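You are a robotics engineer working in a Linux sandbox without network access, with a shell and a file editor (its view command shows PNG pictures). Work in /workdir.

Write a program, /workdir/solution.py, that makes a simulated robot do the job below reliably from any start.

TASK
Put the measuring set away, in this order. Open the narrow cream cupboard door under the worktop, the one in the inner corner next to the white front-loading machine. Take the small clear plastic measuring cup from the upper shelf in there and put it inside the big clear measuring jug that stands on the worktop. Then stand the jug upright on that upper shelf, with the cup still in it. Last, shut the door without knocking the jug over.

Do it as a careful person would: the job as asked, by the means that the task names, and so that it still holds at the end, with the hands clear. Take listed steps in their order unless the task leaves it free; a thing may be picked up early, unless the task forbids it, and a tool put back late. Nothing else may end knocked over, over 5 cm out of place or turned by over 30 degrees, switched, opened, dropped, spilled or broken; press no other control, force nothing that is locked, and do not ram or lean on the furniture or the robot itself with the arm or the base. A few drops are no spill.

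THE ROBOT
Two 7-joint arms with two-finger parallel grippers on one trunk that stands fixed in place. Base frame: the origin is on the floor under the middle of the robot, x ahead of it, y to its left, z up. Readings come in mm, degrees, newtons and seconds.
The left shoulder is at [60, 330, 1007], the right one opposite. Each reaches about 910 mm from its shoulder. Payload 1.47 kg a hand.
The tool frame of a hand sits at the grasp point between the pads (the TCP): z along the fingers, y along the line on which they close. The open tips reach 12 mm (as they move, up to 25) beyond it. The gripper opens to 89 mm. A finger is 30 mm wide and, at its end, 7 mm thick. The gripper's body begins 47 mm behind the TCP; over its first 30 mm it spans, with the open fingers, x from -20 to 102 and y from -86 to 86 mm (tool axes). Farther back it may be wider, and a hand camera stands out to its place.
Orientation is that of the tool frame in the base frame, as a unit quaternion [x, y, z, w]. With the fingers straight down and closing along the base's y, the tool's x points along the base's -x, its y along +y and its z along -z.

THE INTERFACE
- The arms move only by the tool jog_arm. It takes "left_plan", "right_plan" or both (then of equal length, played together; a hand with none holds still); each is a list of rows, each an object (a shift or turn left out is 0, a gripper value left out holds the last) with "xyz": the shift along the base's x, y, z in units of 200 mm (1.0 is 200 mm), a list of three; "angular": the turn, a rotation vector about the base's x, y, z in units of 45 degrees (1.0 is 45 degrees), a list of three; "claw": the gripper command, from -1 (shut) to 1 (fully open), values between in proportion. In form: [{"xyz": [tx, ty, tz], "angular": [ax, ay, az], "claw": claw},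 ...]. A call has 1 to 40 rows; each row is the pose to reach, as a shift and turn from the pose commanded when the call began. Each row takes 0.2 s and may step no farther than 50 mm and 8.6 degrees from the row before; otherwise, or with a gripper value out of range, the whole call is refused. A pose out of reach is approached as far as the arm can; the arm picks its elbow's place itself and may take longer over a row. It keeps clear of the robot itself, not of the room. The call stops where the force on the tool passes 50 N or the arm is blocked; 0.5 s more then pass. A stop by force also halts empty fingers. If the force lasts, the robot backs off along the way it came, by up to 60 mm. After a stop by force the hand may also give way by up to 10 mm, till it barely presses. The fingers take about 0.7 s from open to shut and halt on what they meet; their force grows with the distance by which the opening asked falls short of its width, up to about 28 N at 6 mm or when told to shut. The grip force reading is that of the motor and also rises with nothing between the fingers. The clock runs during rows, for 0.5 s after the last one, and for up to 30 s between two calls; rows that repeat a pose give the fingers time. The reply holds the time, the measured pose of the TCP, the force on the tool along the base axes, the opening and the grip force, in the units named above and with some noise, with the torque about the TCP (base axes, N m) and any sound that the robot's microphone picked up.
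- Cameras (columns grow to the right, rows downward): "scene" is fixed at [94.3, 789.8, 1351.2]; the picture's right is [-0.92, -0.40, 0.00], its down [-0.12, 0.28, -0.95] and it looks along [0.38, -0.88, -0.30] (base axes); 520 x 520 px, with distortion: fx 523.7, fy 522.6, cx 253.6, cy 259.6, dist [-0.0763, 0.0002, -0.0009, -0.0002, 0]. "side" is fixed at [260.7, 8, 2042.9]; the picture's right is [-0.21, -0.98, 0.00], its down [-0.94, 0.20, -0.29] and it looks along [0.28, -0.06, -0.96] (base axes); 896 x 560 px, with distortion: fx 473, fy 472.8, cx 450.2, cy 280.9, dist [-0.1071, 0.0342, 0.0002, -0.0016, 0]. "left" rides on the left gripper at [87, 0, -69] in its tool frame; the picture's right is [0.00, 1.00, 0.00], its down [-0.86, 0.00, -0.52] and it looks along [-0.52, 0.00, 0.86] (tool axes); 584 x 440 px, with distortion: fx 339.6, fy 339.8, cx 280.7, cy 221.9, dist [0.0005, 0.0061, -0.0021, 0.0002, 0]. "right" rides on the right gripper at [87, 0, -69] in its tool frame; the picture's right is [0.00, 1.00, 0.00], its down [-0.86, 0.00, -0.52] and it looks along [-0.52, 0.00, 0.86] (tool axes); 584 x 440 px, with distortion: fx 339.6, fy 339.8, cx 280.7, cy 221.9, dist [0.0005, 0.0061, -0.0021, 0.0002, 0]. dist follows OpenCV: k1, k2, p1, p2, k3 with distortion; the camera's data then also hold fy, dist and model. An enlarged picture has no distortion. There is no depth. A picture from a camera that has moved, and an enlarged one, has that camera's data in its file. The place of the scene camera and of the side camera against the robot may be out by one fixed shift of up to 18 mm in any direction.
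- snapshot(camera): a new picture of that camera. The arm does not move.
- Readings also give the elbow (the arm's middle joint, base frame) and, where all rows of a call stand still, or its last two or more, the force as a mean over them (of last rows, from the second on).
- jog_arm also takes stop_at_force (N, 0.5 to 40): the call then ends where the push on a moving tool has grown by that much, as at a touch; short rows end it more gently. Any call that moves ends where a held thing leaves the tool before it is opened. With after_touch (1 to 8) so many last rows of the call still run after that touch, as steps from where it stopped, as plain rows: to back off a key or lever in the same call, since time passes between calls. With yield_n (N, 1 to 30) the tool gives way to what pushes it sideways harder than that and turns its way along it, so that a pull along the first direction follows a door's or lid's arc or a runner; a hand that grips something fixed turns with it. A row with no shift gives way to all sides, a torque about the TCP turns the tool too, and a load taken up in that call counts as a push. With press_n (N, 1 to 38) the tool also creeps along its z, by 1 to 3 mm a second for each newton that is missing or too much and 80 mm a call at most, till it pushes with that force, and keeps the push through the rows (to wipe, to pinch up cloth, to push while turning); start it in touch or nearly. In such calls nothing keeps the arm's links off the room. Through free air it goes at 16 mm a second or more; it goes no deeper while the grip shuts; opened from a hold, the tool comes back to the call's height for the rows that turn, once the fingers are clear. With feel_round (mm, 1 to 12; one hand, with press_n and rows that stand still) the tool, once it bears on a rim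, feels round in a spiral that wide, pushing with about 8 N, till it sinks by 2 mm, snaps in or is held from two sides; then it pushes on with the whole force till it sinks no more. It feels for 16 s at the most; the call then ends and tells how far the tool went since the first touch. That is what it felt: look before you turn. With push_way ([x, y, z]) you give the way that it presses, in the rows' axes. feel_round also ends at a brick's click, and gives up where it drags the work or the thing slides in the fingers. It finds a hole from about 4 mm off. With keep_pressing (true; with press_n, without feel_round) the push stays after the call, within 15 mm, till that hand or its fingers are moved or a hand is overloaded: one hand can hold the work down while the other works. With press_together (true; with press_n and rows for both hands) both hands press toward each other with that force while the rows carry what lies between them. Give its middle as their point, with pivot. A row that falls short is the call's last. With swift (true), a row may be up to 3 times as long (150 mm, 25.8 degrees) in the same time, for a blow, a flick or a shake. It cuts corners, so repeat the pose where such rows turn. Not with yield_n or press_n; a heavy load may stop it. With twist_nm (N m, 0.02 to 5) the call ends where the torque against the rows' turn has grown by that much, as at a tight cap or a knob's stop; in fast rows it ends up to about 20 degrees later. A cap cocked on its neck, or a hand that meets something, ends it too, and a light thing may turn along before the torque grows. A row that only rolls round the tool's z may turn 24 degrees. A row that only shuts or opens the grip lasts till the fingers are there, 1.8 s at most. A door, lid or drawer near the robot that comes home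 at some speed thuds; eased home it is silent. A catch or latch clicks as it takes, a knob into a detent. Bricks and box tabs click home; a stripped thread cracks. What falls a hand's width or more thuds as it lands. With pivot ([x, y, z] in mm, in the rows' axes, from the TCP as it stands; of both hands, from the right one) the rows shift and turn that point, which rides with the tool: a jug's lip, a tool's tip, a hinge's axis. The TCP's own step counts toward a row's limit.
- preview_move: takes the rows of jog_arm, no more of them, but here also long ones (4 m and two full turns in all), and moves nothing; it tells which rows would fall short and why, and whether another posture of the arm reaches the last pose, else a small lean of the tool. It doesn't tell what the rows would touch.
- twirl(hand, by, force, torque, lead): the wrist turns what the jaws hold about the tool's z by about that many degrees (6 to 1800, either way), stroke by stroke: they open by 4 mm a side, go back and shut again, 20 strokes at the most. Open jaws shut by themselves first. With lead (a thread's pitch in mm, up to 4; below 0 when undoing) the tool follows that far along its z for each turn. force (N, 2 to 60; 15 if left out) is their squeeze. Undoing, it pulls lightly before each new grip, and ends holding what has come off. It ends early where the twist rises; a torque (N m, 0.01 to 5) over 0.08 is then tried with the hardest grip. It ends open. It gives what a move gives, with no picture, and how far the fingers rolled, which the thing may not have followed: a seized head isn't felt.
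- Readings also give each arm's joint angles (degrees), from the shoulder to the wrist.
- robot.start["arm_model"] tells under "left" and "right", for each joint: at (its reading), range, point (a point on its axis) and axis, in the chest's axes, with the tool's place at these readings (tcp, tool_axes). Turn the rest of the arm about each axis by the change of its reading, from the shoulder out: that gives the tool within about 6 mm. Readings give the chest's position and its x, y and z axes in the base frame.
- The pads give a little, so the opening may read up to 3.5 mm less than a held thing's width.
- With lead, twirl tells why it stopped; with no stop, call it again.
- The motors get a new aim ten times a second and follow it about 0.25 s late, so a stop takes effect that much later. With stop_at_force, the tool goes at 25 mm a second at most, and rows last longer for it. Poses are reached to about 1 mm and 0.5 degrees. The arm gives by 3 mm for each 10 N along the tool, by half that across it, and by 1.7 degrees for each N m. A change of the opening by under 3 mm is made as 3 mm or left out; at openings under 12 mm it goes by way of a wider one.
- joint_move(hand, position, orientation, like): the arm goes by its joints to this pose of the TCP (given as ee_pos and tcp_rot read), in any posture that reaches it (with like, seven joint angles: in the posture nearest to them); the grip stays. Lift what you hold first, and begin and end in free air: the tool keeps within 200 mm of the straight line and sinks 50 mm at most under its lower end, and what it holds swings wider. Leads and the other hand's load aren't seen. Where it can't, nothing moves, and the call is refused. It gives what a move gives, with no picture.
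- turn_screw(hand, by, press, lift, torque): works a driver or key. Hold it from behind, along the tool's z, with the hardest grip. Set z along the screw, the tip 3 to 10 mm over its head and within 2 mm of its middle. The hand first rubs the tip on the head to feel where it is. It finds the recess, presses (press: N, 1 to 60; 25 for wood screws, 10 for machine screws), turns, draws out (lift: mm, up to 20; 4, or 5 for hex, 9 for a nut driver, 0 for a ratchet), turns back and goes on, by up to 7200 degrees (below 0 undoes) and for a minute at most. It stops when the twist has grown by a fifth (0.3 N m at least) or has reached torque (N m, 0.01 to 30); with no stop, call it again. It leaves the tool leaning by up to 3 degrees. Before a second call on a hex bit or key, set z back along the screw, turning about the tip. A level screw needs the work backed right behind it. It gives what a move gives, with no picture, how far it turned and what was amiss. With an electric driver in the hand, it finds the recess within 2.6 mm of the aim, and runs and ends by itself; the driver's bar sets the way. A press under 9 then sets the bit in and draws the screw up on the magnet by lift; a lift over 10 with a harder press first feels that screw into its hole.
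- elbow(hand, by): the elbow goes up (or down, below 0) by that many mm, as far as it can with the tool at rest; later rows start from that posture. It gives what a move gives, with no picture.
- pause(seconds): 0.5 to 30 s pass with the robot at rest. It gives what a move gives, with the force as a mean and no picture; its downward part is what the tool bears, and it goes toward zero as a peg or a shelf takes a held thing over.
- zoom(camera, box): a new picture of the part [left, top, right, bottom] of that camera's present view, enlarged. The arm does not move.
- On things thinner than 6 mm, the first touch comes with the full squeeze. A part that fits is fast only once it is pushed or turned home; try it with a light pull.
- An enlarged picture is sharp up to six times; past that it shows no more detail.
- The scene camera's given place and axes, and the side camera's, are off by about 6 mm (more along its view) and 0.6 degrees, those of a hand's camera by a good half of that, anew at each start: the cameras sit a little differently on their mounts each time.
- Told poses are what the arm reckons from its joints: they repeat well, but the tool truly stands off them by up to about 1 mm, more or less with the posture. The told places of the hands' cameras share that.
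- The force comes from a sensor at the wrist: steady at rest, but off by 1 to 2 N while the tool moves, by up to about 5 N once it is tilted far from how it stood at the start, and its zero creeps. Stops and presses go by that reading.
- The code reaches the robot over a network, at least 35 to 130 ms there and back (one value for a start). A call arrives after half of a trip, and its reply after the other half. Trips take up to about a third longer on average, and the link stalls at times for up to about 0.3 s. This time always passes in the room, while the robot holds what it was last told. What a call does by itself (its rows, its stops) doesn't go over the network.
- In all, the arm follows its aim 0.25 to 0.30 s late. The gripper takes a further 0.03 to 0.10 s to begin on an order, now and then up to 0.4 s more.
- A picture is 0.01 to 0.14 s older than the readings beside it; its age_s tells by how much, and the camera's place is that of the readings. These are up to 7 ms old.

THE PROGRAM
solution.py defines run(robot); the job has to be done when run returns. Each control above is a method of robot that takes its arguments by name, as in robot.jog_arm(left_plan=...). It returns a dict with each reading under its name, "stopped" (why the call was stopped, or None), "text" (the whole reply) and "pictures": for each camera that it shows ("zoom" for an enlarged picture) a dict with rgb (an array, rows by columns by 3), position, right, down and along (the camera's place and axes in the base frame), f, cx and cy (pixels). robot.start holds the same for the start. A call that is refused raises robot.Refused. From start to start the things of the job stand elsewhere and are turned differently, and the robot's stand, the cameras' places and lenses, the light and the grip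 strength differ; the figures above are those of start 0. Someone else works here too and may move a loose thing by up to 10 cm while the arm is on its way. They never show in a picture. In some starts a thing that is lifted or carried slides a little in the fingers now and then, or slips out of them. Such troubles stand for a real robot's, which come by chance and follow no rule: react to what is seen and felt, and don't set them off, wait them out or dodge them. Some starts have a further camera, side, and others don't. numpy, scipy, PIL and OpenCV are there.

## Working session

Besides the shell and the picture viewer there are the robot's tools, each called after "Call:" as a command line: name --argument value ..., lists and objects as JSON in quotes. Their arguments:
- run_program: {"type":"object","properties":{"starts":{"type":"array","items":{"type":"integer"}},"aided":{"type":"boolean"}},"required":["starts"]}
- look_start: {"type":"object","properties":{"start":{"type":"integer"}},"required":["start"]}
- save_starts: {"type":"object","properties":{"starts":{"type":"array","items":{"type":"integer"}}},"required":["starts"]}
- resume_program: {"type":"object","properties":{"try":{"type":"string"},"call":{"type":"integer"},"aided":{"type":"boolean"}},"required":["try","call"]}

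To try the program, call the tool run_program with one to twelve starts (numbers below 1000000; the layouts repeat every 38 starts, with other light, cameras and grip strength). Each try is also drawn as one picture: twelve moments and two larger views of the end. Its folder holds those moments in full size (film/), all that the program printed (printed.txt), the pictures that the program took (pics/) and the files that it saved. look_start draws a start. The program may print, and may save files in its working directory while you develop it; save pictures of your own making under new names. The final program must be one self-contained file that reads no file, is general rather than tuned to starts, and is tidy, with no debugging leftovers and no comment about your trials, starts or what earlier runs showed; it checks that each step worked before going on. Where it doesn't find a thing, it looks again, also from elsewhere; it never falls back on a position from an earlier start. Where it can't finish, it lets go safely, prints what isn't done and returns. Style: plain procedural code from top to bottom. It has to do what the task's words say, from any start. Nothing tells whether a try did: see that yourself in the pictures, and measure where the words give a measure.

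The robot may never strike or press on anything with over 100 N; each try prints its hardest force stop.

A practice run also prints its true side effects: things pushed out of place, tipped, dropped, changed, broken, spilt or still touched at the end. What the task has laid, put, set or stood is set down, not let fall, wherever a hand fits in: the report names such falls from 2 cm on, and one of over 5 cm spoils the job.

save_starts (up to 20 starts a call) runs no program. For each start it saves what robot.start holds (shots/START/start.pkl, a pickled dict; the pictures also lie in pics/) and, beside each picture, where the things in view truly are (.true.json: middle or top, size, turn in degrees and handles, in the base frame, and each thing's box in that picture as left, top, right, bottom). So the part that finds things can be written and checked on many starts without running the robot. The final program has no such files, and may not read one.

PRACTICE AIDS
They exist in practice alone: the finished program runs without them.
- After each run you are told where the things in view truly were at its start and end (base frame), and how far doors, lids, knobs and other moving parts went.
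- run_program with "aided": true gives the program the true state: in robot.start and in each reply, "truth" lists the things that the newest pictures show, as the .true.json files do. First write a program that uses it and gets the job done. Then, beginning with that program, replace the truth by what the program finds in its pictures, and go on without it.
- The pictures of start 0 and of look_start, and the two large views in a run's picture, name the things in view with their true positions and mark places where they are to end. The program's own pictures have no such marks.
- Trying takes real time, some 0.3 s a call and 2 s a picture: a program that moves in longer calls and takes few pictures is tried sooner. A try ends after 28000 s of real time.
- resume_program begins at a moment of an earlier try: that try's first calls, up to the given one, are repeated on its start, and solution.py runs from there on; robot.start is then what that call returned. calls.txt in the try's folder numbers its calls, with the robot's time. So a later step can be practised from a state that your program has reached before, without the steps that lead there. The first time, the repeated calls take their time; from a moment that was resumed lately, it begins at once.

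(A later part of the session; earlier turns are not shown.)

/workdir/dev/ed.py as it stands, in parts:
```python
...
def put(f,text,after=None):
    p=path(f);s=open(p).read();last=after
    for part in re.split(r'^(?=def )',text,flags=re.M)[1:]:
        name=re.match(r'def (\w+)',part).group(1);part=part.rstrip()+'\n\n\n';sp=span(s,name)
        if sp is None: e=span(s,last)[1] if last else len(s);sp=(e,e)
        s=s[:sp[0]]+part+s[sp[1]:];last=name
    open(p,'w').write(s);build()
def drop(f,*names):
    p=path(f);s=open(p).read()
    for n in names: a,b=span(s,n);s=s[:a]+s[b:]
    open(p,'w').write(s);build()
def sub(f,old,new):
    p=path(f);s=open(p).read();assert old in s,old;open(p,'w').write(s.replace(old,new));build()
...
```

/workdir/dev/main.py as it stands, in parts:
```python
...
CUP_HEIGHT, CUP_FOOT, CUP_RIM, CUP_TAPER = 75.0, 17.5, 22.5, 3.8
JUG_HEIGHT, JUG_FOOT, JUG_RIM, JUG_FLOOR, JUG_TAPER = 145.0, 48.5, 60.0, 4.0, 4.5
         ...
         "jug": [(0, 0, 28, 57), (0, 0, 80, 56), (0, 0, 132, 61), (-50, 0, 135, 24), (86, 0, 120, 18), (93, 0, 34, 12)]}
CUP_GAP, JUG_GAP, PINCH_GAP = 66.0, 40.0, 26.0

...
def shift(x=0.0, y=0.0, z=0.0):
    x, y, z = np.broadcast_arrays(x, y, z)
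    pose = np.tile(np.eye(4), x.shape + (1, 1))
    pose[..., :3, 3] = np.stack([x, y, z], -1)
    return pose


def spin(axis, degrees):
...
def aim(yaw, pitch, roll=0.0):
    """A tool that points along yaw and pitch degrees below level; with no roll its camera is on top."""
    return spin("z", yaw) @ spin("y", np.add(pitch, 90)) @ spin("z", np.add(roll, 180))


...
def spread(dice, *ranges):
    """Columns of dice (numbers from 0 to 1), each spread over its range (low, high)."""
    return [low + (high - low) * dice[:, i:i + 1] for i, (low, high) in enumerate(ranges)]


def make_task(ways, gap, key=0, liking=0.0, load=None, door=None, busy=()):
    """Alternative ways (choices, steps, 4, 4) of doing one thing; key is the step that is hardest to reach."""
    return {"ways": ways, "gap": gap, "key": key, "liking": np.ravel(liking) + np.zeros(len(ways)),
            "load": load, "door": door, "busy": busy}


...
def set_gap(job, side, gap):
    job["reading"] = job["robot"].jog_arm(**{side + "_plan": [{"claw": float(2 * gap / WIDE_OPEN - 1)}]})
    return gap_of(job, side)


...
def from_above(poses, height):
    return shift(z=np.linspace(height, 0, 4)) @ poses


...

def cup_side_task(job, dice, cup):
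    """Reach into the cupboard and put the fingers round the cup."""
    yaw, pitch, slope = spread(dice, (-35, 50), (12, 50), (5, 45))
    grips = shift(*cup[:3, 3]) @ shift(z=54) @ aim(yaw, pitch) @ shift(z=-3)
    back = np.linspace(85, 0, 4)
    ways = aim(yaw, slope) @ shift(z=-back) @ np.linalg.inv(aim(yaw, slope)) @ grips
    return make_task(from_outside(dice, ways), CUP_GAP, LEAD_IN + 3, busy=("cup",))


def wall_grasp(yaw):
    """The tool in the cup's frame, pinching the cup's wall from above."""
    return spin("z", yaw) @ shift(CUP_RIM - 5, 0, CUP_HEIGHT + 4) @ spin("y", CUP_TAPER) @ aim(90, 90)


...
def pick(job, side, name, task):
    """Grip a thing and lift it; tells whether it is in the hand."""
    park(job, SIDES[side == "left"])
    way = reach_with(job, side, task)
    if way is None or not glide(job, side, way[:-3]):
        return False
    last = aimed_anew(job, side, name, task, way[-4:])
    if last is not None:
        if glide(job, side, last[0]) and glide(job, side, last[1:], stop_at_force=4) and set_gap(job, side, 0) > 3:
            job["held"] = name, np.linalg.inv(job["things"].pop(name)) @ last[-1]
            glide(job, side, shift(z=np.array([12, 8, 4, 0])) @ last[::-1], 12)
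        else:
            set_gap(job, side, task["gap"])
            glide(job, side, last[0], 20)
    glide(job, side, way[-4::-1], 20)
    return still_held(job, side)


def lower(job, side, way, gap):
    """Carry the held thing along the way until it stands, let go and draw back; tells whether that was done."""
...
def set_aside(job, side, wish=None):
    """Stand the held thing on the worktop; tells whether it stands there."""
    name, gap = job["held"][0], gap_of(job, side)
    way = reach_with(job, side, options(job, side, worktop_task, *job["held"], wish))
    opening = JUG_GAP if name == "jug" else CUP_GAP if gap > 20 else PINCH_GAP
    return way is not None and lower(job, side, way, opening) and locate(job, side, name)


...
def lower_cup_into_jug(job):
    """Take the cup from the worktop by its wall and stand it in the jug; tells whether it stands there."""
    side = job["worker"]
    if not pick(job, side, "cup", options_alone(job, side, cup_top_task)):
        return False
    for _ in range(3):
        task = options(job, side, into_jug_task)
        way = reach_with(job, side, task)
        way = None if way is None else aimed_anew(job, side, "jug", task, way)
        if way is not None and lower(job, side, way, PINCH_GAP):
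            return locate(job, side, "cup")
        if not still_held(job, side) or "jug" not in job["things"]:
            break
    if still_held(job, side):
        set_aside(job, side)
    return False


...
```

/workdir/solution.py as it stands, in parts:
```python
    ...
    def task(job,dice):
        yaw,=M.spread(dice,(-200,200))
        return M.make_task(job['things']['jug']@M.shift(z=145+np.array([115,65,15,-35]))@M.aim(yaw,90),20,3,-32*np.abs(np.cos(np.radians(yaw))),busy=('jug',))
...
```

```bash
cd /workdir/dev; cat harness.py; cat s_handle.py; echo ------; cat ../solution.py; echo ------; cat ed.py; cat lg.sh; cat data.py; cat show.py
```

```text
"""Development only: logs calls and views, gives the truth."""
import os
os.environ['OMP_NUM_THREADS']='1'
import pickle,time,numpy as np,vis,sim
import main as M
np.set_printoptions(precision=1,suppress=True,linewidth=200)
class Log:
    def __init__(s,robot): s.robot=robot;s.start=robot.start;s.Refused=robot.Refused;s.T={};s.note(robot.start);s.job=None;s.n=0
    def note(s,r):
        t=r.get('truth') or []
        if isinstance(t,dict): t=t.get('things') or sum((v if isinstance(v,list) else v.get('things',[]) for v in t.values() if isinstance(v,(list,dict))),[])
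        for x in t: s.T[x['name']]=x
    def __getattr__(s,name):
        f=getattr(s.robot,name)
        def g(**kw):
            r=f(**kw);s.n+=1;s.note(r);j=s.job
            h=kw.get('hand') or ('left' if 'left_plan' in kw else 'right' if 'right_plan' in kw else None)
            rest={k:(len(v) if k.endswith('plan') else v) for k,v in kw.items()}
            if h and j:
                k={**j,'reading':r}
                print(f'  [{s.n}] {name}',rest,'t',r['clock'],'p',M.tool_pose(k,h)[:3,3],'F',M.force_on(k,h),'gap',M.gap_of(k,h),'STOP '+str(r['stopped']) if r.get('stopped') else '',[l for l in r['text'].split('\n') if 'sound' in l.lower() or 'heard' in l.lower()] or '')
            else: print(f'  [{s.n}] {name}',rest)
            return r
        return g
def layout_of(st):
    best=None
    for s in range(38):
        o=pickle.load(open(f'/workdir/shots/{s}/start.pkl','rb'))
        d=np.abs(o['pictures']['left']['rgb'][::8,::8].astype(float)/o['pictures']['left']['rgb'].mean((0,1))-st['pictures']['left']['rgb'][::8,::8]/st['pictures']['left']['rgb'].mean((0,1))).mean()
        if best is None or d<best[0]: best=(d,s)
    return best[1]
def begin(robot,s=None):
    rb=Log(robot)
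    if s is None:
        j=rb.T.get('measuring jug')
        s=min(range(38),key=lambda k:np.linalg.norm(np.subtract(vis.truth(k)['measuring jug']['centre'],j['centre']))) if j else layout_of(robot.start)
    job=sim.new_job(rb,s);rb.job=job;job['things']=sim.true_things(s);job['layout']=s
    print('layout',s,{k:v[:2,3] for k,v in job['things'].items()})
    pr=getattr(M.plan_route,'orig',M.plan_route)
    def plan(job,side,task):
        t=time.time();r=pr(job,side,task);print('   route',side,len(task['room']),r and sim.route_least(job,side,r),round(time.time()-t,1));return r
    plan.orig=pr;M.plan_route=plan
    return job
def true_cup(job):
    c=job['robot'].T.get('egg water measure')
    return None if c is None else np.linalg.inv(sim.room_of(job['layout']))@M.shift(*c['centre'][:2],c['foot_top_z'][0])
def keep(job,name,view):
    if view is not None:
        n=job['robot'].n
        pickle.dump({**view,'truth':dict(job['robot'].T),'layout':job['layout'],'room':job['room'],'reading':{k:v for k,v in job['reading'].items() if k!='pictures'}},open(f'v{n:03d}_{name}.pkl','wb'))
def true_pose(job,name):
    if name=='cup': return true_cup(job)
    j=job['robot'].T['measuring jug'];X=sim.true_things(job['layout'],job['robot'].T)['jug'];X[2,3]=j['foot_top_z'][0];return X
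def report(job,tag):
    T=job['robot'].T;o=[]
    for n,k in (('jug','measuring jug'),('cup','egg water measure')):
        if k in T: X=true_pose(job,n);o.append(f"{n} {X[:3,3]} yaw {M.heading_of(X[:,0]):.0f} tilt {T[k]['tilt']}")
    print('TRUE',tag,' | '.join(o))
def aided_look(job,side,name):
    keep(job,name+'near',M.snapshot(job,side));report(job,'look '+name)
    X=true_pose(job,name)
    if name=='cup': X=M.shift(*X[:3,3])
    job['things'][name]=X;return True
def spy(job):
    """snapshots after grips and releases"""
    sg=getattr(M.set_gap,'orig',M.set_gap);rw=getattr(M.reach_with,'orig',M.reach_with)
    def set_gap(job,side,gap):
        keep(job,'before',M.snapshot(job,side));report(job,'before gap')
        r=sg(job,side,gap);keep(job,'after',M.snapshot(job,side));report(job,'after gap');return r
    def reach_with(job,side,task):
        if job['held']: keep(job,'held',M.snapshot(job,side));report(job,'held');print('   moment',job['reading'][side+'_moment'],'expected',(M.tool_pose(job,side)@np.linalg.inv(job['held'][1]))[:3,3])
        r=rw(job,side,task)
        if job['held']: keep(job,'held',M.snapshot(job,side));report(job,'arrived');print('   expected',(M.tool_pose(job,side)@np.linalg.inv(job['held'][1]))[:3,3])
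        return r
    set_gap.orig=sg;reach_with.orig=rw;M.set_gap=set_gap;M.reach_with=reach_with
def unspy():
    M.set_gap=getattr(M.set_gap,'orig',M.set_gap);M.reach_with=getattr(M.reach_with,'orig',M.reach_with)
SIZE={'jug':(72,125),'cup':(38,70)}
def fresh(job,side,name,tag):
    key={'jug':'measuring jug','cup':'egg water measure'}[name];old=job['robot'].T.pop(key,None)
    v=M.snapshot(job,side);v['belief']={k:x.copy() for k,x in job['things'].items()};v['held']=job['held'];v['side']=side;v['door']=job['door'];keep(job,tag,v)
    if key not in job['robot'].T: print('NOT IN VIEW',name);return False
    report(job,tag);return True
def a_locate(job,side,name):
    if not fresh(job,side,name,name+'near'): job['things'].pop(name);return False
    X=true_pose(job,name)
    if job['robot'].T[{'jug':'measuring jug','cup':'egg water measure'}[name]]['tilt']>20: print('EVENT tipped',name);raise KeyError('tipped')
    if name=='cup': X=M.shift(*X[:3,3])
    d=np.linalg.norm(X[:3,3]-job['things'][name][:3,3])
    if d>12: print('EVENT moved',name,round(d))
    job['things'][name]=X;return True
def a_know(job,name):
    if name in job['things']: return True
    print('EVENT lost',name);return False
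def a_grasp(job,side):
    fresh(job,side,'jug','inhand');return True
def aid(job):
    M.locate,M.know,M.measure_grasp=a_locate,a_know,a_grasp
    lw=getattr(M.lower,'orig',M.lower)
    def lower(job,side,way,gap):
        name=job['held'][0];fresh(job,side,name,'held'+name);print('   expected',(M.tool_pose(job,side)@np.linalg.inv(job['held'][1]))[:3,3]);return lw(job,side,way,gap)
    lower.orig=lw;M.lower=lower
    sh=getattr(M.still_held,'orig',M.still_held)
    def still_held(job,side):
        h=job['held'];r=sh(job,side)
        if h and not r: print('EVENT slipped',h[0]);fresh(job,side,h[0],'slipped')
        return r
    still_held.orig=sh;M.still_held=still_held
import sys;sys.path.insert(0,'/workdir/dev')
from harness import *
from cups import *
def run(robot):
    job=begin(robot);s=job['layout']
    job['things'].update(plant=M.shift(*PLANTS[s],936),cup=M.shift(*CUPS[s],533))
    aid(job)
    print('crack',M.crack_door(job),job['door'])
    print('widen',M.widen_door(job),job['door'])
    try: print('RESULT',M.nest_cup(job) and M.shelve_jug(job) and M.push_door_shut(job))
    except KeyError as e: print('RESULT KEYERROR',e)
    print(' '*3000)
------
import sys;sys.path.insert(0,'/workdir/dev')
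from harness import *
from cups import *
def run(robot):
    job=begin(robot,22);s=22;side='right';job['worker']=side;job['door']=70;job['parked']={'left'}
    job['things'].update(plant=M.shift(*PLANTS[s],936),cup=M.shift(111.7,-558.6,936))
    aid(job)
    X=M.tool_pose(job,side);yaw=M.heading_of(X[:,0]);G=M.shift(113,-557,936+75+8)@M.aim(yaw,90)
    M.set_gap(job,side,0);M.glide(job,side,M.shift(z=60)@G);M.glide(job,side,G,stop_at_force=4)
    for g in (14,18,22,26):
        M.set_gap(job,side,g);print('force',job['reading']['right_finger_force']);fresh(job,side,'cup','in')
    M.glide(job,side,M.shift(z=70)@G,12);fresh(job,side,'cup','in')
    job['held']='cup',np.linalg.inv(M.shift(113,-557,936))@G;del job['things']['cup']
    def task(job,dice):
        yaw,=M.spread(dice,(-200,200))
        return M.make_task(job['things']['jug']@M.shift(z=145+np.array([115,65,15,-35]))@M.aim(yaw,90),20,3,-32*np.abs(np.cos(np.radians(yaw))),busy=('jug',))
    way=M.reach_with(job,side,M.options(job,side,task));fresh(job,side,'cup','in');print('rel yaw',M.heading_of((np.linalg.inv(job['things']['jug'])@way[0])[:,0]))
    M.glide(job,side,way,20);M.glide(job,side,M.shift(z=-30)@way[-1],3,stop_at_force=2);fresh(job,side,'cup','in')
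    M.set_gap(job,side,0);fresh(job,side,'cup','in');M.glide(job,side,way[0],20);fresh(job,side,'cup','in')
    print(' '*3000)
------
"""put(file, text): replace the top-level functions defined in text; drop(file, names); sub(file, old, new)"""
import re,subprocess
def span(s,name):
    m=re.search(r'^def '+name+r'\(',s,re.M)
    if not m: return None
    n=re.search(r'^(def |# ----|[A-Z_]+[ ,])',s[m.end():],re.M)
    return m.start(),(m.end()+n.start() if n else len(s))
def path(f):
    import glob;return glob.glob('/workdir/dev/src/'+f+'*')[0]
def put(f,text,after=None):
    p=path(f);s=open(p).read();last=after
    for part in re.split(r'^(?=def )',text,flags=re.M)[1:]:
        name=re.match(r'def (\w+)',part).group(1);part=part.rstrip()+'\n\n\n';sp=span(s,name)
        if sp is None: e=span(s,last)[1] if last else len(s);sp=(e,e)
        s=s[:sp[0]]+part+s[sp[1]:];last=name
    open(p,'w').write(s);build()
def drop(f,*names):
    p=path(f);s=open(p).read()
    for n in names: a,b=span(s,n);s=s[:a]+s[b:]
    open(p,'w').write(s);build()
def sub(f,old,new):
    p=path(f);s=open(p).read();assert old in s,old;open(p,'w').write(s.replace(old,new));build()
def build(): subprocess.run('/workdir/dev/build.sh')
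#!/bin/bash
grep -v "snapshot\|\] zoom\|\] elbow\|^ *$" /workdir/runs/$1/printed.txt | sed "s/jog_arm {'right_plan': //; s/jog_arm {'left_plan': /L/; s/'stop_at_force'/f/; s/  */ /g" | cut -c1-${W:-150}
from sim import *
import glob,cv2,mont
def views(name,runs='*'):
    for f in sorted(glob.glob(f'/workdir/runs/{runs}/v*_{name}.pkl')):
        v=pickle.load(open(f,'rb'));v['file']=f;yield v
def true_jug(v): return true_things(v['layout'],v['truth'])['jug']
def true_cup(v):
    c=v['truth']['egg water measure'];return np.linalg.inv(room_of(v['layout']))@M.shift(*c['centre'][:2],c['foot_top_z'][0])
def plane(v,X,a,b,ra,rb,fix,res=0.3,g=10):
    A=np.arange(ra[0],ra[1],res);B=np.arange(rb[1],rb[0],-res);P=np.full((len(B),len(A),3),float(fix));P[...,a]=A[None];P[...,b]=B[:,None]
    im=M.sample(v['rgb'],M.project(v,P@X[:3,:3].T+X[:3,3]))[:,:,::-1].copy();o=im.copy()
    for k in range(-1000,1000,g):
        x=int((k-ra[0])/res);y=int((rb[1]-k)/res);c=(255,0,0) if k%(5*g)==0 else (255,255,0)
        cv2.line(o,(x,0),(x,9999),c,1);cv2.line(o,(0,y),(9999,y),c,1)
    im=cv2.addWeighted(im,.85,o,.15,0)
    for k in range(-1000,1000,5*g):
        cv2.putText(im,str(k),(int((k-ra[0])/res),12),0,.45,(0,0,255),1);cv2.putText(im,str(k),(0,int((rb[1]-k)/res)),0,.45,(0,0,255),1)
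    return im
import sys,pickle,glob,cv2,numpy as np
def tile(ims,cols,out,scale=1):
    h=max(i.shape[0] for i in ims);w=max(i.shape[1] for i in ims);rows=(len(ims)+cols-1)//cols;o=np.zeros((rows*h,cols*w,3),np.uint8)
    for k,i in enumerate(ims): o[k//cols*h:k//cols*h+i.shape[0],k%cols*w:k%cols*w+i.shape[1]]=i
    cv2.imwrite(out,cv2.resize(o,None,fx=scale,fy=scale,interpolation=cv2.INTER_AREA))
if __name__=='__main__':
    ims=[]
    for n in sys.argv[2:]:
        f=glob.glob(f'/workdir/runs/{sys.argv[1]}/v{int(n):03d}_*.pkl')[0];i=pickle.load(open(f,'rb'))['rgb'][:,:,::-1].copy();cv2.putText(i,f.split('/')[-1],(5,20),0,.6,(0,0,255),2);ims.append(i)
    tile(ims,3 if len(ims)>4 else 2,'/workdir/dev/m1.png',.9)
```

```bash
cd /workdir; ls; ls runs 2>/dev/null | head -200 | tr '\n' ' '; cat dev/sim.py; cat dev/cups.py; cat dev/t6.py; cat dev/all6.sh
```

```text
dev
pics
runs
shots
solution.py
start0
003_start0 004_start2 005_start2 006_start18 007_start2 008_start0 009_start0 010_start0 011_start0 012_start1 013_start10 013_start13 013_start14 013_start19 013_start2 013_start22 013_start26 013_start3 013_start30 013_start6 013_start8 013_start9 014_start11 014_start12 014_start15 014_start16 014_start17 014_start18 014_start20 014_start21 014_start23 014_start4 014_start5 014_start7 015_start24 015_start25 015_start27 015_start28 015_start29 015_start31 015_start32 015_start33 015_start34 015_start35 015_start36 015_start37 016_start11 016_start4 017_start0 018_start0 019_start0 020_start1 020_start15 020_start22 020_start4 021_start22 """Kinematic stand-in for offline plan tests."""
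import pickle,time,numpy as np,vis
import main as M
from scipy.spatial.transform import Rotation as Rot
def room_of(s):
    O,R=vis.kframe(s);X=np.eye(4);X[:3,:3]=R;X[:3,3]=O;return X
def new_job(robot,s):
    st=pickle.load(open(f'/workdir/shots/{s%38}/start.pkl','rb'))
    job={'robot':robot,'start':st,'reading':robot.start,'random':np.random.default_rng(s),'door':0.0,'things':{},'unseen':[],'held':None,'held gap':0,'travel gap':89,'parked':set(),'stock':{},'worker':None,'restaged':0,'trodden':{h:[robot.start[h+'_joint angles']] for h in M.SIDES}}
    M.set_room(job,room_of(s));return job
class Fake:
    class Refused(Exception): pass
    def __init__(s,n):
        s.start=pickle.load(open(f'/workdir/shots/{n}/start.pkl','rb'));s.arms={h:M.upright_arm(s.start,h) for h in M.SIDES};s.r=dict(s.start);s.width=0;s.calls=0
    def put(s,h,q):
        X=M.forward(s.arms[h],q[None])[0][0];s.r[h+'_joint angles']=q.tolist();s.r[h+'_ee_pos']=X[:3,3].tolist();s.r[h+'_tcp_rot']=Rot.from_matrix(X[:3,:3]).as_quat().tolist()
    def jog_arm(s,**kw):
        s.r=r=dict(s.r);s.calls+=1;r['stopped']=None
        for h in s.arms:
            if h+'_plan' not in kw: continue
            rows=kw[h+'_plan'];p=np.array(r[h+'_ee_pos']);T=Rot.from_quat(r[h+'_tcp_rot']).as_matrix()
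            X=M.shift(*np.array([p+200*np.array(x.get('xyz',[0,0,0])) for x in [{}]+rows]).T);X[:,:3,:3]=[Rot.from_rotvec(45.*np.array(x.get('angular',[0,0,0])),degrees=True).as_matrix()@T for x in [{}]+rows]
            a,b=M.difference(X[:-1],X[1:]);assert len(rows)<=40 and np.linalg.norm(a,axis=1).max()<=50 and np.linalg.norm(b,axis=1).max()<=8.6
            s.put(h,M.follow(s.arms[h],np.array(r[h+'_joint angles']),X[None])[0][0,-1]);r['clock']=round(r['clock']+.2*len(rows)+.6,1)
            if 'claw' in rows[-1]: r[h+'_finger_gap']=max(s.width,(rows[-1]['claw']+1)*44.5)
        return r
    def elbow(s,hand,by):
        s.r=dict(s.r);a=s.arms[hand];q=np.array(s.r[hand+'_joint angles']);A=np.linspace(-120,120,241);s.calls+=1
        Q=M.old_swing(a,np.tile(q,(241,1)),A)[0][:,-1];s.put(hand,Q[np.argmin(np.abs(M.elbow_height(a,Q)-M.elbow_height(a,q[None])-by+4*np.sign(by)))]);s.r['clock']+=1.1;return s.r

def true_things(s,T=None):
    T=T or vis.truth(s);B=np.linalg.inv(room_of(s));out={}
    if 'measuring jug' in T:
        j=T['measuring jug'];c=np.array(j['centre'],float);h=np.array(j['handles'][0],float)
        out['jug']=B@M.shift(c[0],c[1],936)@M.spin('z',np.degrees(np.arctan2(*(h-c)[1::-1])))@M.shift(x=-14)
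    if 'potted thyme' in T: out['plant']=B@M.shift(*T['potted thyme']['centre'][:2],936)
    return out
exec('''def old_swing(arm, joints, amounts, steps=4):
    """The postures gone through as the elbow is raised (or lowered) by so many degrees of joint motion."""
    poses = forward(arm, joints)[0][:, None]
    postures, eases = [], []
    for _ in range(steps):
        free = raising(arm, joints)
        ahead = joints + free * amounts[:, None] / steps
        steep = elbow_height(arm, ahead + free) - elbow_height(arm, ahead) > 0.02
        steep &= elbow_height(arm, joints + free) - elbow_height(arm, joints) > 0.02
        posture, ease = follow(arm, np.where(steep[:, None], ahead, joints), poses)
        joints = posture[:, 0]
        postures.append(joints)
        eases.append(ease[:, 0])
    return np.stack(postures, 1), np.stack(eases, 1)


''',M.__dict__)
def route_least(job,side,r):
    P=r['postures'];arm=job['arms'][side];m=M.follow(arm,P[:-1],M.leg_poses(job,side,P[:-1],P[1:]))
    p,e=(np.concatenate(x,1) for x in zip(m,M.swing(arm,m[0][:,-1],P[1:])));room,l=M.free_margins(job,side,p,e)
    return np.round(room.min(1)).astype(int).tolist(),round(l.sum())
CUPS={0: (211, -133), 1: (211, -175), 2: (296, -218), 3: (255, -108), 4: (148, -123), 5: (296, -106), 6: (315, -308), 7: (293, -89), 8: (293, -308), 9: (349, -306), 10: (379, -219), 11: (119, -50), 12: (328, -281), 13: (293, -120), 14: (340, -244), 15: (209, -319), 16: (337, -127), 17: (222, -315), 18: (351, -224), 19: (388, -310), 20: (200, -194), 21: (97, -105), 22: (194, -205), 23: (308, -306), 24: (110, -163), 25: (265, -124), 26: (163, -87), 27: (331, -130), 28: (242, -124), 29: (100, -252), 30: (244, -260), 31: (291, -166), 32: (281, -328), 33: (152, -153), 34: (139, -171), 35: (291, -100), 36: (210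, -84), 37: (166, -278)}
PLANTS={0: (194, -436), 1: (420, -425), 2: (300, -490), 3: (300, -600), 4: (300, -470), 5: (295, -510), 6: (420, -425), 7: (290, -355), 8: (215, -430), 9: (300, -635), 10: (295, -255), 11: (230, -445), 12: (305, -575), 13: (285, -485), 14: (305, -570), 15: (290, -315), 16: (280, -470), 17: (440, -440), 18: (315, -575), 19: (300, -495), 20: (300, -275), 21: (300, -540), 22: (285, -325), 23: (300, -485), 24: (285, -510), 25: (285, -305), 26: (290, -300), 27: (305, -490), 28: (295, -540), 29: (290, -495), 30: (290, -585), 31: (300, -605), 32: (485, -435), 33: (295, -485), 34: (460, -435), 35: (295, -470), 36: (295, -500), 37: (295, -510)}
from diag import *
import sys,io,contextlib
np.set_printoptions(precision=0,suppress=True,linewidth=200)
pr=M.plan_route
def plan(job,side,task):
    r=pr(job,side,task);print(r and min(route_least(job,side,r)[0]),end=' ')
    if not r: pickle.dump(({k:v for k,v in job.items() if k not in('robot','start','stock')},side,task),open(f'/tmp/prob{s}.pkl','wb'))
    return r
M.plan_route=plan
M.locate=lambda job,side,name:True
M.know=lambda job,name:name in job['things']
M.measure_grasp=lambda job,side:True
M.print=lambda a,b: print(a,' '.join(b).replace('-1000','x') if a!='direct' else np.round(np.max(b)),end=' ')
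pk=M.pick
def pick(job,side,name,task):
    job['robot'].width=42 if task and task['gap']==66 else 8;print('|'+side[0].upper()+name,'' if task else 'NOTASK',end='');return pk(job,side,name,task)
M.pick=pick
for s in [int(a) for a in sys.argv[1:]]:
    job=full_job(s%38);job['random']=np.random.default_rng(s);job['worker']=None;t=time.time();o=io.StringIO()
    with contextlib.redirect_stdout(o): ok=M.nest_cup(job) and M.shelve_jug(job)
    print(s,ok,round(job['robot'].r['clock']),round(time.time()-t),o.getvalue()[:260],flush=True)
#!/bin/bash
export OMP_NUM_THREADS=1; cd /workdir/dev; rm -f /tmp/prob* /tmp/o6_*; echo "$@" | tr ' ' '\n' | xargs -P2 -I{} sh -c 'timeout 200 python t6.py {} > /tmp/o6_{} 2>&1'; sort -n /tmp/o6_* | sed 's/direct -1000.0 //g; s/direct 60.0 //g; s/\.0 / /g'
```

```bash
cd /workdir/dev; ./lg.sh 021_start22; ls ../runs/021_start22; W=170 ./lg.sh 020_start4 | tail -70
```

```text
layout 22 {'jug': array([ 88.1, -339.2])}
 [1] 1} t 148.3 p [ 108.6 -575.9 1081.6] F [ 0.3 -0.4 -0.3] gap 0.0 
 [2] 3} t 149.8 p [ 112.7 -556.6 1078.7] F [ 0.6 -0.6 -0.3] gap 0.0 
 [3] 5, f: 4} t 152.9 p [ 112.9 -557.2 1018.7] F [ 0.6 -0.4 -0.2] gap 0.0 
 [4] 1} t 153.9 p [ 112.9 -557.2 1019. ] F [ 0.8 -0.5 0.2] gap 13.3 
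force 0.1
TRUE in jug [ 88.1 -339.2 936. ] yaw -170 tilt 0 | cup [ 112.4 -557.9 936. ] yaw 45 tilt 2
 [6] 1} t 155.1 p [ 112.9 -557.2 1019. ] F [ 0.6 -0.5 -0.2] gap 17.7 
force 0.1
TRUE in jug [ 88.1 -339.2 936. ] yaw -170 tilt 0 | cup [ 111.7 -558.6 936. ] yaw 45 tilt 1
 [8] 1} t 156.3 p [ 112.9 -557.1 1018.9] F [ 0.8 -0.6 -0.4] gap 21.1 
force 0.0
TRUE in jug [ 88.1 -339.2 936. ] yaw -170 tilt 0 | cup [ 113.1 -558.6 936. ] yaw 45 tilt 1
 [10] 1} t 157.4 p [ 112.9 -557.2 1018.8] F [ 0.8 -0.5 -0.4] gap 26.5 
force 0.0
TRUE in jug [ 88.1 -339.2 936. ] yaw -170 tilt 0 | cup [ 111.7 -558.6 936. ] yaw 45 tilt 1
 [12] 7} t 159.6 p [ 113.1 -557.3 1089.2] F [ 0.4 -0.6 -0.2] gap 26.5 
TRUE in jug [ 88.1 -339.2 936. ] yaw -170 tilt 0 | cup [ 111.7 -558.6 1006. ] yaw 45 tilt 2
TRUE in jug [ 88.1 -339.2 936. ] yaw -170 tilt 0 | cup [ 111.7 -558.6 1006. ] yaw 45 tilt 2
Traceback (most recent call last):
 File "solution.py", line 17, in run
 way=M.reach_with(job,side,M.options(job,side,task));fresh(job,side,'cup','in');print('rel yaw',M.heading_of((np.linalg.inv(job['things']['jug'])@way[
 ~~~^^^
TypeError: 'NoneType' object is not subscriptable
calls.txt
film
film.png
pics
printed.txt
solution.py
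v005_in.pkl
v007_in.pkl
v009_in.pkl
v011_in.pkl
v013_in.pkl
v014_in.pkl
 [13] 1} t 29.4 p [-250. -313.7 849.8] F [-0.3 0. -0.1] gap 0.0 
 [14] 18} t 33.7 p [-122.6 -443.4 1271.7] F [-0.4 0.2 -0.3] gap 0.0 
 [16] 13} t 38.0 p [ -62.1 -321.7 981.4] F [ 0.2 -0.1 -0.6] gap 0.0 
 [17] 7} t 40.1 p [ -62.8 -322.3 890.7] F [ 0.2 -0.1 -0.2] gap 0.0 
 [18] 24} t 45.6 p [-295.8 -144.7 891. ] F [-0. -0.4 -0.2] gap 0.0 
 [19] 7} t 47.8 p [-288.1 -160.9 981.9] F [ 0.6 -0. -0.5] gap 0.0 
widen True 70.0
direct 60.0
 route right 1014 ([28, 32, 36, 32], 1086) 1.3
 [20] 4} t 54.8 p [-291.6 -186.1 965.9] F [ 0.3 0.3 -0.2] gap 0.0 
 route right 110 ([57, 33], 1097) 0.8
 [21] 1} t 57.1 p [-291.5 -185.9 965.8] F [ 0.2 0.4 -0.2] gap 66.1 
 [22] 13} t 60.4 p [-250.7 -239.6 970.9] F [-0.4 0.1 -0.1] gap 66.1 
 [23] 22} t 65.5 p [-111.5 -283.9 620.9] F [ 0.1 -0.1 0.1] gap 66.1 
 [25] 11} t 69.5 p [ 66.3 -147.4 606.8] F [-0.1 -0.4 -0.3] gap 66.1 
TRUE cupnear jug [ 123.2 -227.3 936. ] yaw -118 tilt 0 | cup [ 148.5 -123. 533. ] yaw 45 tilt 0
 [27] 1} t 70.5 p [ 67.1 -148.7 606.9] F [-0.1 0. -0.5] gap 66.1 
 [28] 6, f: 4} t 74.6 p [ 146.8 -123.6 589.6] F [ 0.1 0.3 -0.1] gap 66.1 
 [29] 1} t 76.4 p [ 146.7 -123.7 589.7] F [ 0.1 0.1 -0.1] gap 44.5 
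 [30] 9} t 79.0 p [ 67.9 -147.5 607. ] F [-0.3 0.4 -0.4] gap 44.5 
 [31] 14} t 82.4 p [-112.6 -284.2 620.6] F [-0.2 0.4 -0.6] gap 43.7 
 [32] 3} t 84.0 p [ -96.4 -273.9 614.4] F [ 0.1 0.7 -0.4] gap 43.7 
 route right 668 ([55, 35, 28, 33, 40, 62], 1478) 1.9
 [33] 7} t 88.1 p [ -70.4 -173.2 664.4] F [0. 0. 0.] gap 43.7 
 [35] 8} t 91.4 p [-108.1 -206.1 788. ] F [-0.2 0.1 -0.5] gap 43.7 
 [37] 13} t 95.7 p [-127.3 -215.3 1070.6] F [ 0. 0.1 -0.4] gap 43.7 
 [39] 17} t 100.9 p [ 68. -499.6 1217.2] F [-0.2 0.2 -0.3] gap 42.9 
 [41] 12} t 105.0 p [ 205. -680. 1111.3] F [ 0.2 -0.4 -0.7] gap 42.9 
 [43] 6} t 107.9 p [ 244.2 -707.6 1067.4] F [ 0.1 -0.6 -0.9] gap 42.9 
TRUE heldcup jug [ 123.2 -227.3 936. ] yaw -118 tilt 0 | cup [ 245.4 -707.8 1022. ] yaw 45 tilt 1
 expected [ 245.9 -707.9 1011.1]
 [45] 3} t 109.3 p [ 243.4 -707.4 1041.9] F [-0.1 -0.1 -0.2] gap 42.9 
 [46] 12, f: 2.5} t 112.4 p [ 244.5 -706.5 987.2] F [-0.1 -0.2 -0.5] gap 42.9 
 [47] 1} t 113.7 p [ 244.4 -706.6 987.1] F [-0.1 -0.2 -0.3] gap 65.7 
 [48] 6} t 115.5 p [ 242.9 -706.8 1068.8] F [-0.4 -0.1 -0.6] gap 65.7 
TRUE cupnear jug [ 123.2 -227.3 936. ] yaw -118 tilt 0 | cup [ 246.1 -707.1 936. ] yaw 45 tilt 0
 [50] 4} t 117.7 p [ 259.5 -711.6 1092.9] F [-0. -0.1 -0.1] gap 65.7 
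 route right 584 ([30], 484) 0.2
 [51] 1} t 119.1 p [ 259.4 -711.6 1092.7] F [-0. -0.1 -0.2] gap 25.5 
 [52] 16} t 123.0 p [ 261. -715.5 1081. ] F [-0. -0.4 -0.1] gap 25.5 
 [53] 1} t 123.9 p [ 262.1 -714.3 1081.4] F [-0.1 -0.1 -0.3] gap 25.5 
TRUE cupnear jug [ 123.2 -227.3 936. ] yaw -118 tilt 0 | cup [ 246.1 -707.1 936. ] yaw 45 tilt 0
 [55] 1} t 124.9 p [ 261.3 -715.2 1081.4] F [-0.1 -0.3 0. ] gap 25.5 
 [56] 5, f: 4} t 128.3 p [ 261.7 -714.5 1014.8] F [-0.4 0.2 -0.1] gap 25.5 
 [57] 1} t 129.6 p [ 261.7 -714.5 1015.3] F [-0.6 0.3 0.8] gap 10.3 
 [58] 7} t 131.6 p [ 261.4 -715.4 1081. ] F [ 0. 0. -0.2] gap 10.3 
 [59] 1} t 132.5 p [ 261.5 -715.2 1080.6] F [-0.1 -0.1 -0.3] gap 10.3 
 [60] 4} t 134.2 p [ 265. -743.4 1090.1] F [ 0.1 0.1 -0.2] gap 10.3 
 route right 327 ([38, 30], 1328) 1.3
 [61] 25} t 141.2 p [-131.7 -349.3 1196.4] F [ 0.4 -0.3 -0.3] gap 10.3 
 [63] 27} t 148.7 p [ 125.9 -222.7 1192.6] F [-0.4 0.1 -0.7] gap 10.3 
TRUE jugnear jug [ 123.2 -227.3 936. ] yaw -118 tilt 0 | cup [ 135.1 -197.3 1114. ] yaw 45 tilt 15
TRUE heldcup jug [ 123.2 -227.3 936. ] yaw -118 tilt 0 | cup [ 135.1 -197.3 1114. ] yaw 45 tilt 15
 expected [ 139. -187.2 1120.9]
 [67] 7} t 152.3 p [ 125.4 -222.7 1089.3] F [-0. -0.3 0. ] gap 10.3 
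 [68] 16, f: 2.5} t 156.4 p [ 125.6 -221.7 1019.6] F [0. 0.1 0.8] gap 10.3 STOP stopped in row 16 (right hand): the force on the tool changed by as much as was asked; the
 [69] 1} t 162.0 p [ 125.7 -221.8 1019.6] F [ 0.4 -0.1 0. ] gap 10.6 
 [70] 11} t 164.8 p [ 126.1 -223.1 1191.1] F [-0.1 -0.1 -1.8] gap 10.6 
TRUE cupnear jug [ 124. -225.2 1080. ] yaw -118 tilt 15 | cup [ 135.1 -197.3 1113. ] yaw 45 tilt 15
EVENT moved cup 173
shelf ['27', '27']
 route right 1464 ([50, 62, 22, 22, 33, 33, 36, 39, 35, 35, 39, 31], 2410) 3.4
 route right 9 ([43, 55], 1185) 0.6
 [72] 1} t 179.4 p [ 125.8 -222.7 1191.5] F [-0.3 0. -1.8] gap 10.6 
 [73] 12} t 182.5 p [ 77.4 -311.1 1402.3] F [ 0. 0.1 -1.3] gap 10.6 
 [75] 15} t 187.8 p [ 83.4 -190.8 1158.1] F [ 0. 0.1 -2. ] gap 10.6 
 [78] 1} t 190.9 p [ 83.2 -190.1 1157.5] F [-0.2 0.2 -2. ] gap 10.6 
TRUE jugnear jug [ 96.4 -188.1 1061. ] yaw -54 tilt 59 | cup [ 99. -155.6 1093. ] yaw 45 tilt 59
EVENT tipped jug
RESULT KEYERROR 'tipped'
```

```bash
cd /workdir/dev; python show.py 021_start22 $(ls ../runs/021_start22 | grep '^v' | sed 's/v0*\([0-9]*\)_.*/\1/'); cat vis.py; cat diag.py
```

```text
import pickle, json, glob, numpy as np, cv2
def loadpic(path):
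    c=json.load(open(path[:-4]+'.json'))
    for k in ('position','right','down','along'): c[k]=np.array(c[k],float)
    c['rgb']=cv2.imread(path)[:,:,::-1].copy()
    return c
def truth(s):
    T={}
    for f in glob.glob(f'/workdir/shots/{s%38}/pics/*.true.json'):
        for t in json.load(open(f))['things']: T[t['name']]=t
    return T
def rz(a):
    a=np.radians(a);return np.array([[np.cos(a),-np.sin(a),0],[np.sin(a),np.cos(a),0],[0,0,1]])
def kframe(s):
    D=truth(s)['corner cupboard door'];p=np.array(D['pivot']);h=np.array(D['handles'][0])
    a=round((np.degrees(np.arctan2(*(h-p)[1::-1]))+94.15)/5)*5
    return np.array([p[0],p[1],0]),rz(a)
def project(c,P):
    d=np.asarray(P,float)-c['position']; z=d@c['along']; x=d@c['right']/z; y=d@c['down']/z
    if 'dist' in c:
        k1,k2,p1,p2,k3=c['dist']; r=np.minimum(x*x+y*y,2.5); g=1+r*(k1+r*(k2+r*k3))
        x,y=x*g+2*p1*x*y+p2*(r+2*x*x),y*g+p1*(r+2*y*y)+2*p2*x*y
    uv=np.stack([c['f']*x+c['cx'],c.get('fy',c['f'])*y+c['cy']],-1)
    uv[z<1]=-1e4
    return uv
def rays(c,uv):
    uv=np.asarray(uv,float).reshape(-1,2)
    K=np.array([[c['f'],0,c['cx']],[0,c.get('fy',c['f']),c['cy']],[0,0,1]])
    n=cv2.undistortPoints(uv[:,None],K,np.array(c.get('dist',[0,0,0,0,0]),float))[:,0]
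    d=n[:,:1]*c['right']+n[:,1:]*c['down']+c['along']
    return d/np.linalg.norm(d,axis=1)[:,None]
def tok(c,O,R):
    c=dict(c); c['position']=R.T@(c['position']-O)
    for k in ('right','down','along'): c[k]=R.T@c[k]
    return c
def hit(c,uv,axis,val):
    d=rays(c,uv); return c['position']+d*((val-c['position'][axis])/d[:,axis])[:,None]
def ortho(c,axis,val,ha,hr,va,vr,res=1.0,grid=50):
    hs=np.arange(hr[0],hr[1],res*np.sign(hr[1]-hr[0])); vs=np.arange(vr[0],vr[1],res*np.sign(vr[1]-vr[0]))
    P=np.zeros((len(vs),len(hs),3)); P[...,axis]=val; P[...,ha]=hs[None]; P[...,va]=vs[:,None]
    uv=project(c,P).astype(np.float32)
    im=cv2.remap(np.ascontiguousarray(c['rgb'][:,:,::-1]),uv[...,0],uv[...,1],cv2.INTER_LINEAR)
    if grid:
        o=im.copy()
        for g in range(-2000,2000,grid):
            if min(hr)<=g<=max(hr):
                x=int(round(abs(g-hr[0])/res)); cv2.line(o,(x,0),(x,len(vs)),(255,255,0),1)
            if min(vr)<=g<=max(vr):
                y=int(round(abs(g-vr[0])/res)); cv2.line(o,(0,y),(len(hs),y),(255,255,0),1)
        im=cv2.addWeighted(im,0.78,o,0.22,0)
        for g in range(-2000,2000,grid*2):
            if min(hr)<=g<=max(hr): cv2.putText(im,str(g),(int(abs(g-hr[0])/res)+1,12),0,0.4,(0,0,255),1)
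            if min(vr)<=g<=max(vr): cv2.putText(im,str(g),(0,int(abs(g-vr[0])/res)-1),0,0.4,(0,0,255),1)
    return im
def triang(obs):
    A=np.zeros((3,3));b=np.zeros(3)
    for c,uv in obs:
        d=rays(c,uv)[0];M=np.eye(3)-np.outer(d,d);A+=M;b+=M@c['position']
    return np.linalg.solve(A,b)
from sim import *
import inspect,re
src=inspect.getsource(M.margins).replace('def margins','def parts').replace('least = np.min([','least = np.array([').replace('0.08)], 0)','0.08)])').replace('return least.reshape(postures.shape[:2])','return least.reshape((7,)+postures.shape[:2]),room.reshape(postures.shape[:2]+(-1,))')
exec(src,M.__dict__)
NAMES='room trunk other self1 self2 limit ease'.split()
def why(job,side,maker,*details,n=4):
    L=M.LEAST;M.LEAST=-500
    task=M.options_alone(job,side,maker,*details);M.LEAST=L
    if not task: print('none');return
    other=M.SIDES[side=='left'];P,l=M.parking_postures(job,job['random'].random((200,7)),other)
    job={**job,'reading':{**job['reading'],other+'_joint angles':P[np.argmax(l)]}}
    o=np.argsort(-task['room'])[:n]
    post,e=M.follow(job['arms'][side],task['begins'][o],task['ways'][o])
    p,room=M.parts(job,side,post,e,task['gap'],task['load'],task['door'],task['busy'])
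    for i,k in enumerate(o):
        X=task['ways'][k,task['key']]
        print(side,round(task['room'][k]),' '.join(f'{NAMES[j]}={p[j,i].min():.0f}@{p[j,i].argmin()}' for j in range(7)),'ball',room[i].min(0).argmin(),'p',np.round(X[:3,3]).tolist(),'z',np.round(X[:3,2],2).tolist(),np.round(post[i,task['key']]).astype(int).tolist())
from cups import *
def full_job(s):
    rb=Fake(s);rb.r['text']='';job=new_job(rb,s);job['things']={**true_things(s),'plant':M.shift(*PLANTS[s],936),'cup':M.shift(*CUPS[s],533)};job['door']=M.widest_door(job);return job
```

View /workdir/dev/m1.png

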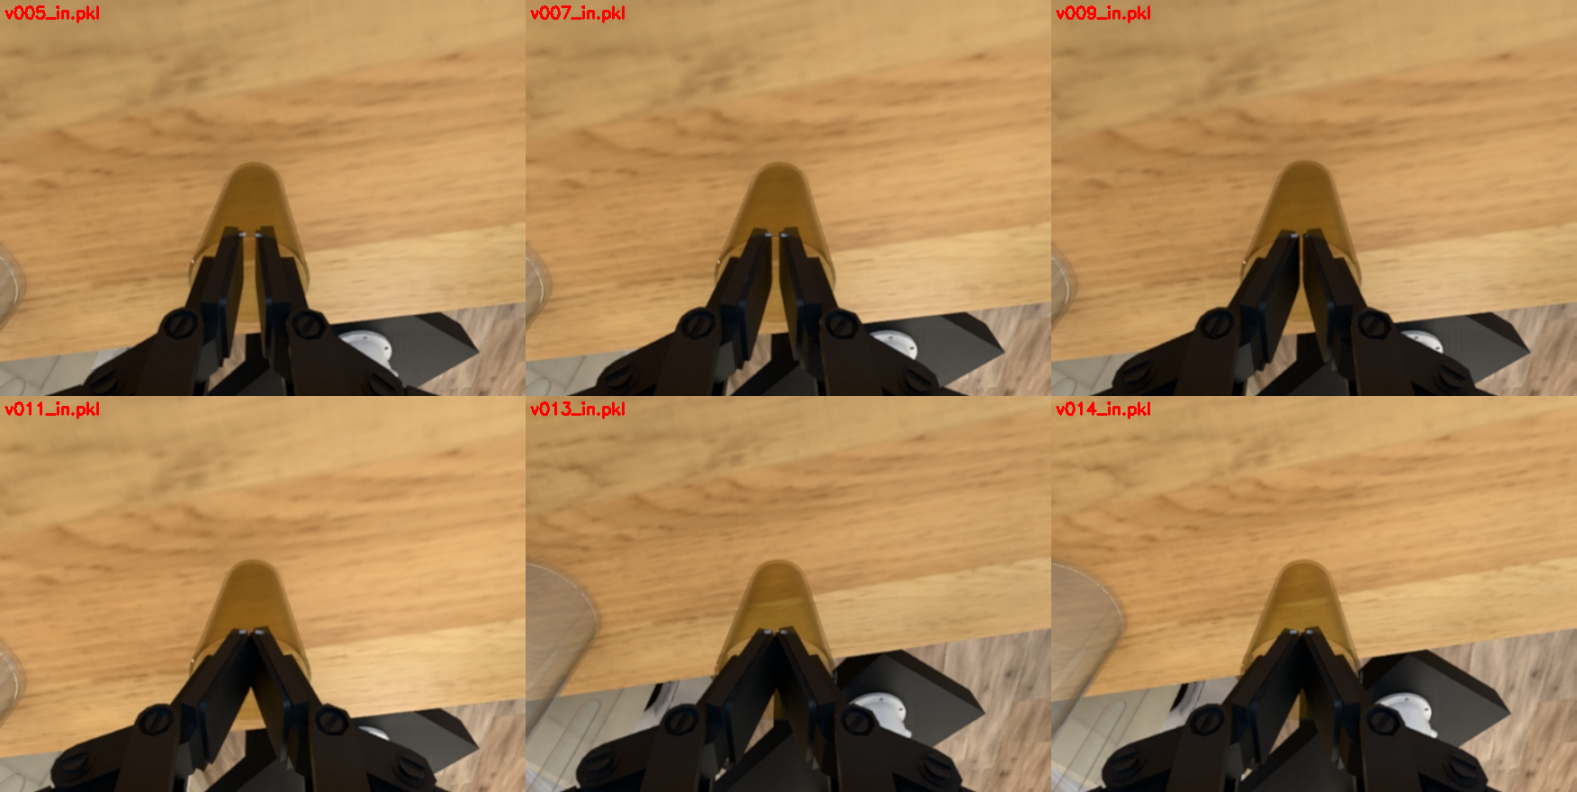

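```bash
cd /workdir/dev; cat > /tmp/e.py <<'EOF'
from ed import *
drop('60','wall_grasp')
put('60','''
def inner_grasp(yaw):
    """The tool in the cup's frame, with the finger tips in its mouth."""
    return shift(z=CUP_HEIGHT + 7) @ aim(yaw, 90)

def cup_top_task(job, dice):
    """Dip the shut fingers into the cup."""
    yaw, = spread(dice, (-200, 200))
    return make_task(from_above(job["things"]["cup"] @ inner_grasp(yaw), 66), 0, 3, busy=("cup",))

def into_jug_task(job, dice):
    """Lower the hand with the cup into the middle of the jug, best spread along its spout; high up it may lean."""
    yaw, toward, lean = spread(dice, (-200, 200), (-200, 200), (0, 20))
    leaning = spin("z", toward) @ spin("y", lean * [1, 0.6, 0.2, 0, 0]) @ spin("z", -toward)
    heights = JUG_FLOOR + np.array([172, 120, 70, 35, 0])
    ways = job["things"]["jug"] @ shift(-2, 0, heights + CUP_HEIGHT) @ leaning @ shift(z=-CUP_HEIGHT) @ inner_grasp(yaw)
    return make_task(ways, SPREAD_GAP, 4, -25 * np.abs(np.cos(np.radians(yaw))) - lean / 3, busy=("jug",))
''',after='cup_side_task')
sub('10','CUP_GAP, JUG_GAP, PINCH_GAP = 66.0, 40.0, 26.0','CUP_GAP, JUG_GAP, SPREAD_GAP = 66.0, 40.0, 21.0')
sub('70','and set_gap(job, side, 0) > 3:','and set_gap(job, side, 0 if task["gap"] else SPREAD_GAP) > 3:')
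sub('70','CUP_GAP if gap > 20 else PINCH_GAP','CUP_GAP if gap > SPREAD_GAP + 5 else 0')
sub('70','lower(job, side, way, PINCH_GAP)','lower(job, side, way, 0)')
sub('70','by its wall and stand','on the spread fingers and stand')
EOF
python /tmp/e.py 2>&1 || PYTHONPATH=. python /tmp/e.py; grep -n PINCH main.py; cp s_handle.py ../solution.py
```

```text
Traceback (most recent call last):
  File "/tmp/e.py", line 1, in <module>
    from ed import *
ModuleNotFoundError: No module named 'ed'
```

Call:
run_program --starts '[4,22]' --aided true

```text
start 4: the program ran to its end; ended at 201 s after 88 calls; force stops 0; side effects: measuring jug tipped; measuring jug was dropped, not set down; picture: runs/022_start4/film.png
truly, at the start (base frame, mm): corner cupboard door middle [604.0, -120.0, 530.0], turned to 0.0 degrees (shut 0.0, open 72.0); measuring jug middle [642.0, -237.0, 1008.0], turned -163.0 degrees
truly, at the end (base frame, mm): corner cupboard door middle [563.0, 91.0, 530.0], turned to 72.0 degrees (shut 0.0, open 72.0); measuring jug middle [449.0, 33.0, 67.0], turned -105.0 degrees; tumble dryer start button middle [662.0, 90.0, 762.0], slid to -0.0 (shut 0.0, open 2.0); tumble dryer power button middle [619.0, 133.0, 762.0], slid to -0.0 (shut 0.0, open 2.0)
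truly, parts that move: corner cupboard door turns from 0 (shut) to 72 (open) degrees: 0 at the start, 0 to 72 on the way, 72 at the end; tumble dryer start button slides from 0 (shut) to 2 (open) mm: -0 at the start, -0 to -0 on the way, -0 at the end; tumble dryer power button slides from 0 (shut) to 2 (open) mm: -0 at the start, -0 to -0 on the way, -0 at the end; tumble dryer programme dial turns from 0 (shut) to 300 (open) degrees: -0 at the start, -0 to -0 on the way, -0 at the end; tumble dryer door turns from 0 (shut) to 100 (open) degrees: 0 at the start, 0 to 0 on the way, 0 at the end; dishwasher door turns from 0 (shut) to 88 (open) degrees: -0 at the start, -0 to -0 on the way, -0 at the end

start 22: the program ran to its end; ended at 334 s after 154 calls; force stops 0; side effects: none; picture: runs/022_start22/film.png
truly, at the start (base frame, mm): corner cupboard door middle [675.0, -261.0, 530.0], turned to 0.0 degrees (shut 0.0, open 72.0); measuring jug middle [610.0, -421.0, 1008.0], turned 144.0 degrees
truly, at the end (base frame, mm): corner cupboard door middle [675.0, -261.0, 530.0], turned to -0.0 degrees (shut 0.0, open 72.0); measuring jug middle [754.0, -344.0, 605.0], turned 136.0 degrees; tumble dryer start button middle [732.0, -51.0, 762.0], slid to -0.0 (shut 0.0, open 2.0); tumble dryer power button middle [690.0, -9.0, 762.0], slid to -0.0 (shut 0.0, open 2.0); tumble dryer programme dial middle [568.0, 102.0, 778.0], turned to -0.0 degrees (shut 0.0, open 300.0); potted thyme middle [778.0, -563.0, 1046.0], turned -135.0 degrees
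truly, parts that move: corner cupboard door turns from 0 (shut) to 72 (open) degrees: 0 at the start, 0 to 69.5 on the way, -0 at the end; tumble dryer start button slides from 0 (shut) to 2 (open) mm: -0 at the start, -0 to -0 on the way, -0 at the end; tumble dryer power button slides from 0 (shut) to 2 (open) mm: -0 at the start, -0 to -0 on the way, -0 at the end; tumble dryer programme dial turns from 0 (shut) to 300 (open) degrees: -0 at the start, -0 to -0 on the way, -0 at the end; tumble dryer door turns from 0 (shut) to 100 (open) degrees: 0 at the start, 0 to 0 on the way, 0 at the end; dishwasher door turns from 0 (shut) to 88 (open) degrees: -0 at the start, -0 to -0 on the way, -0 at the end
```

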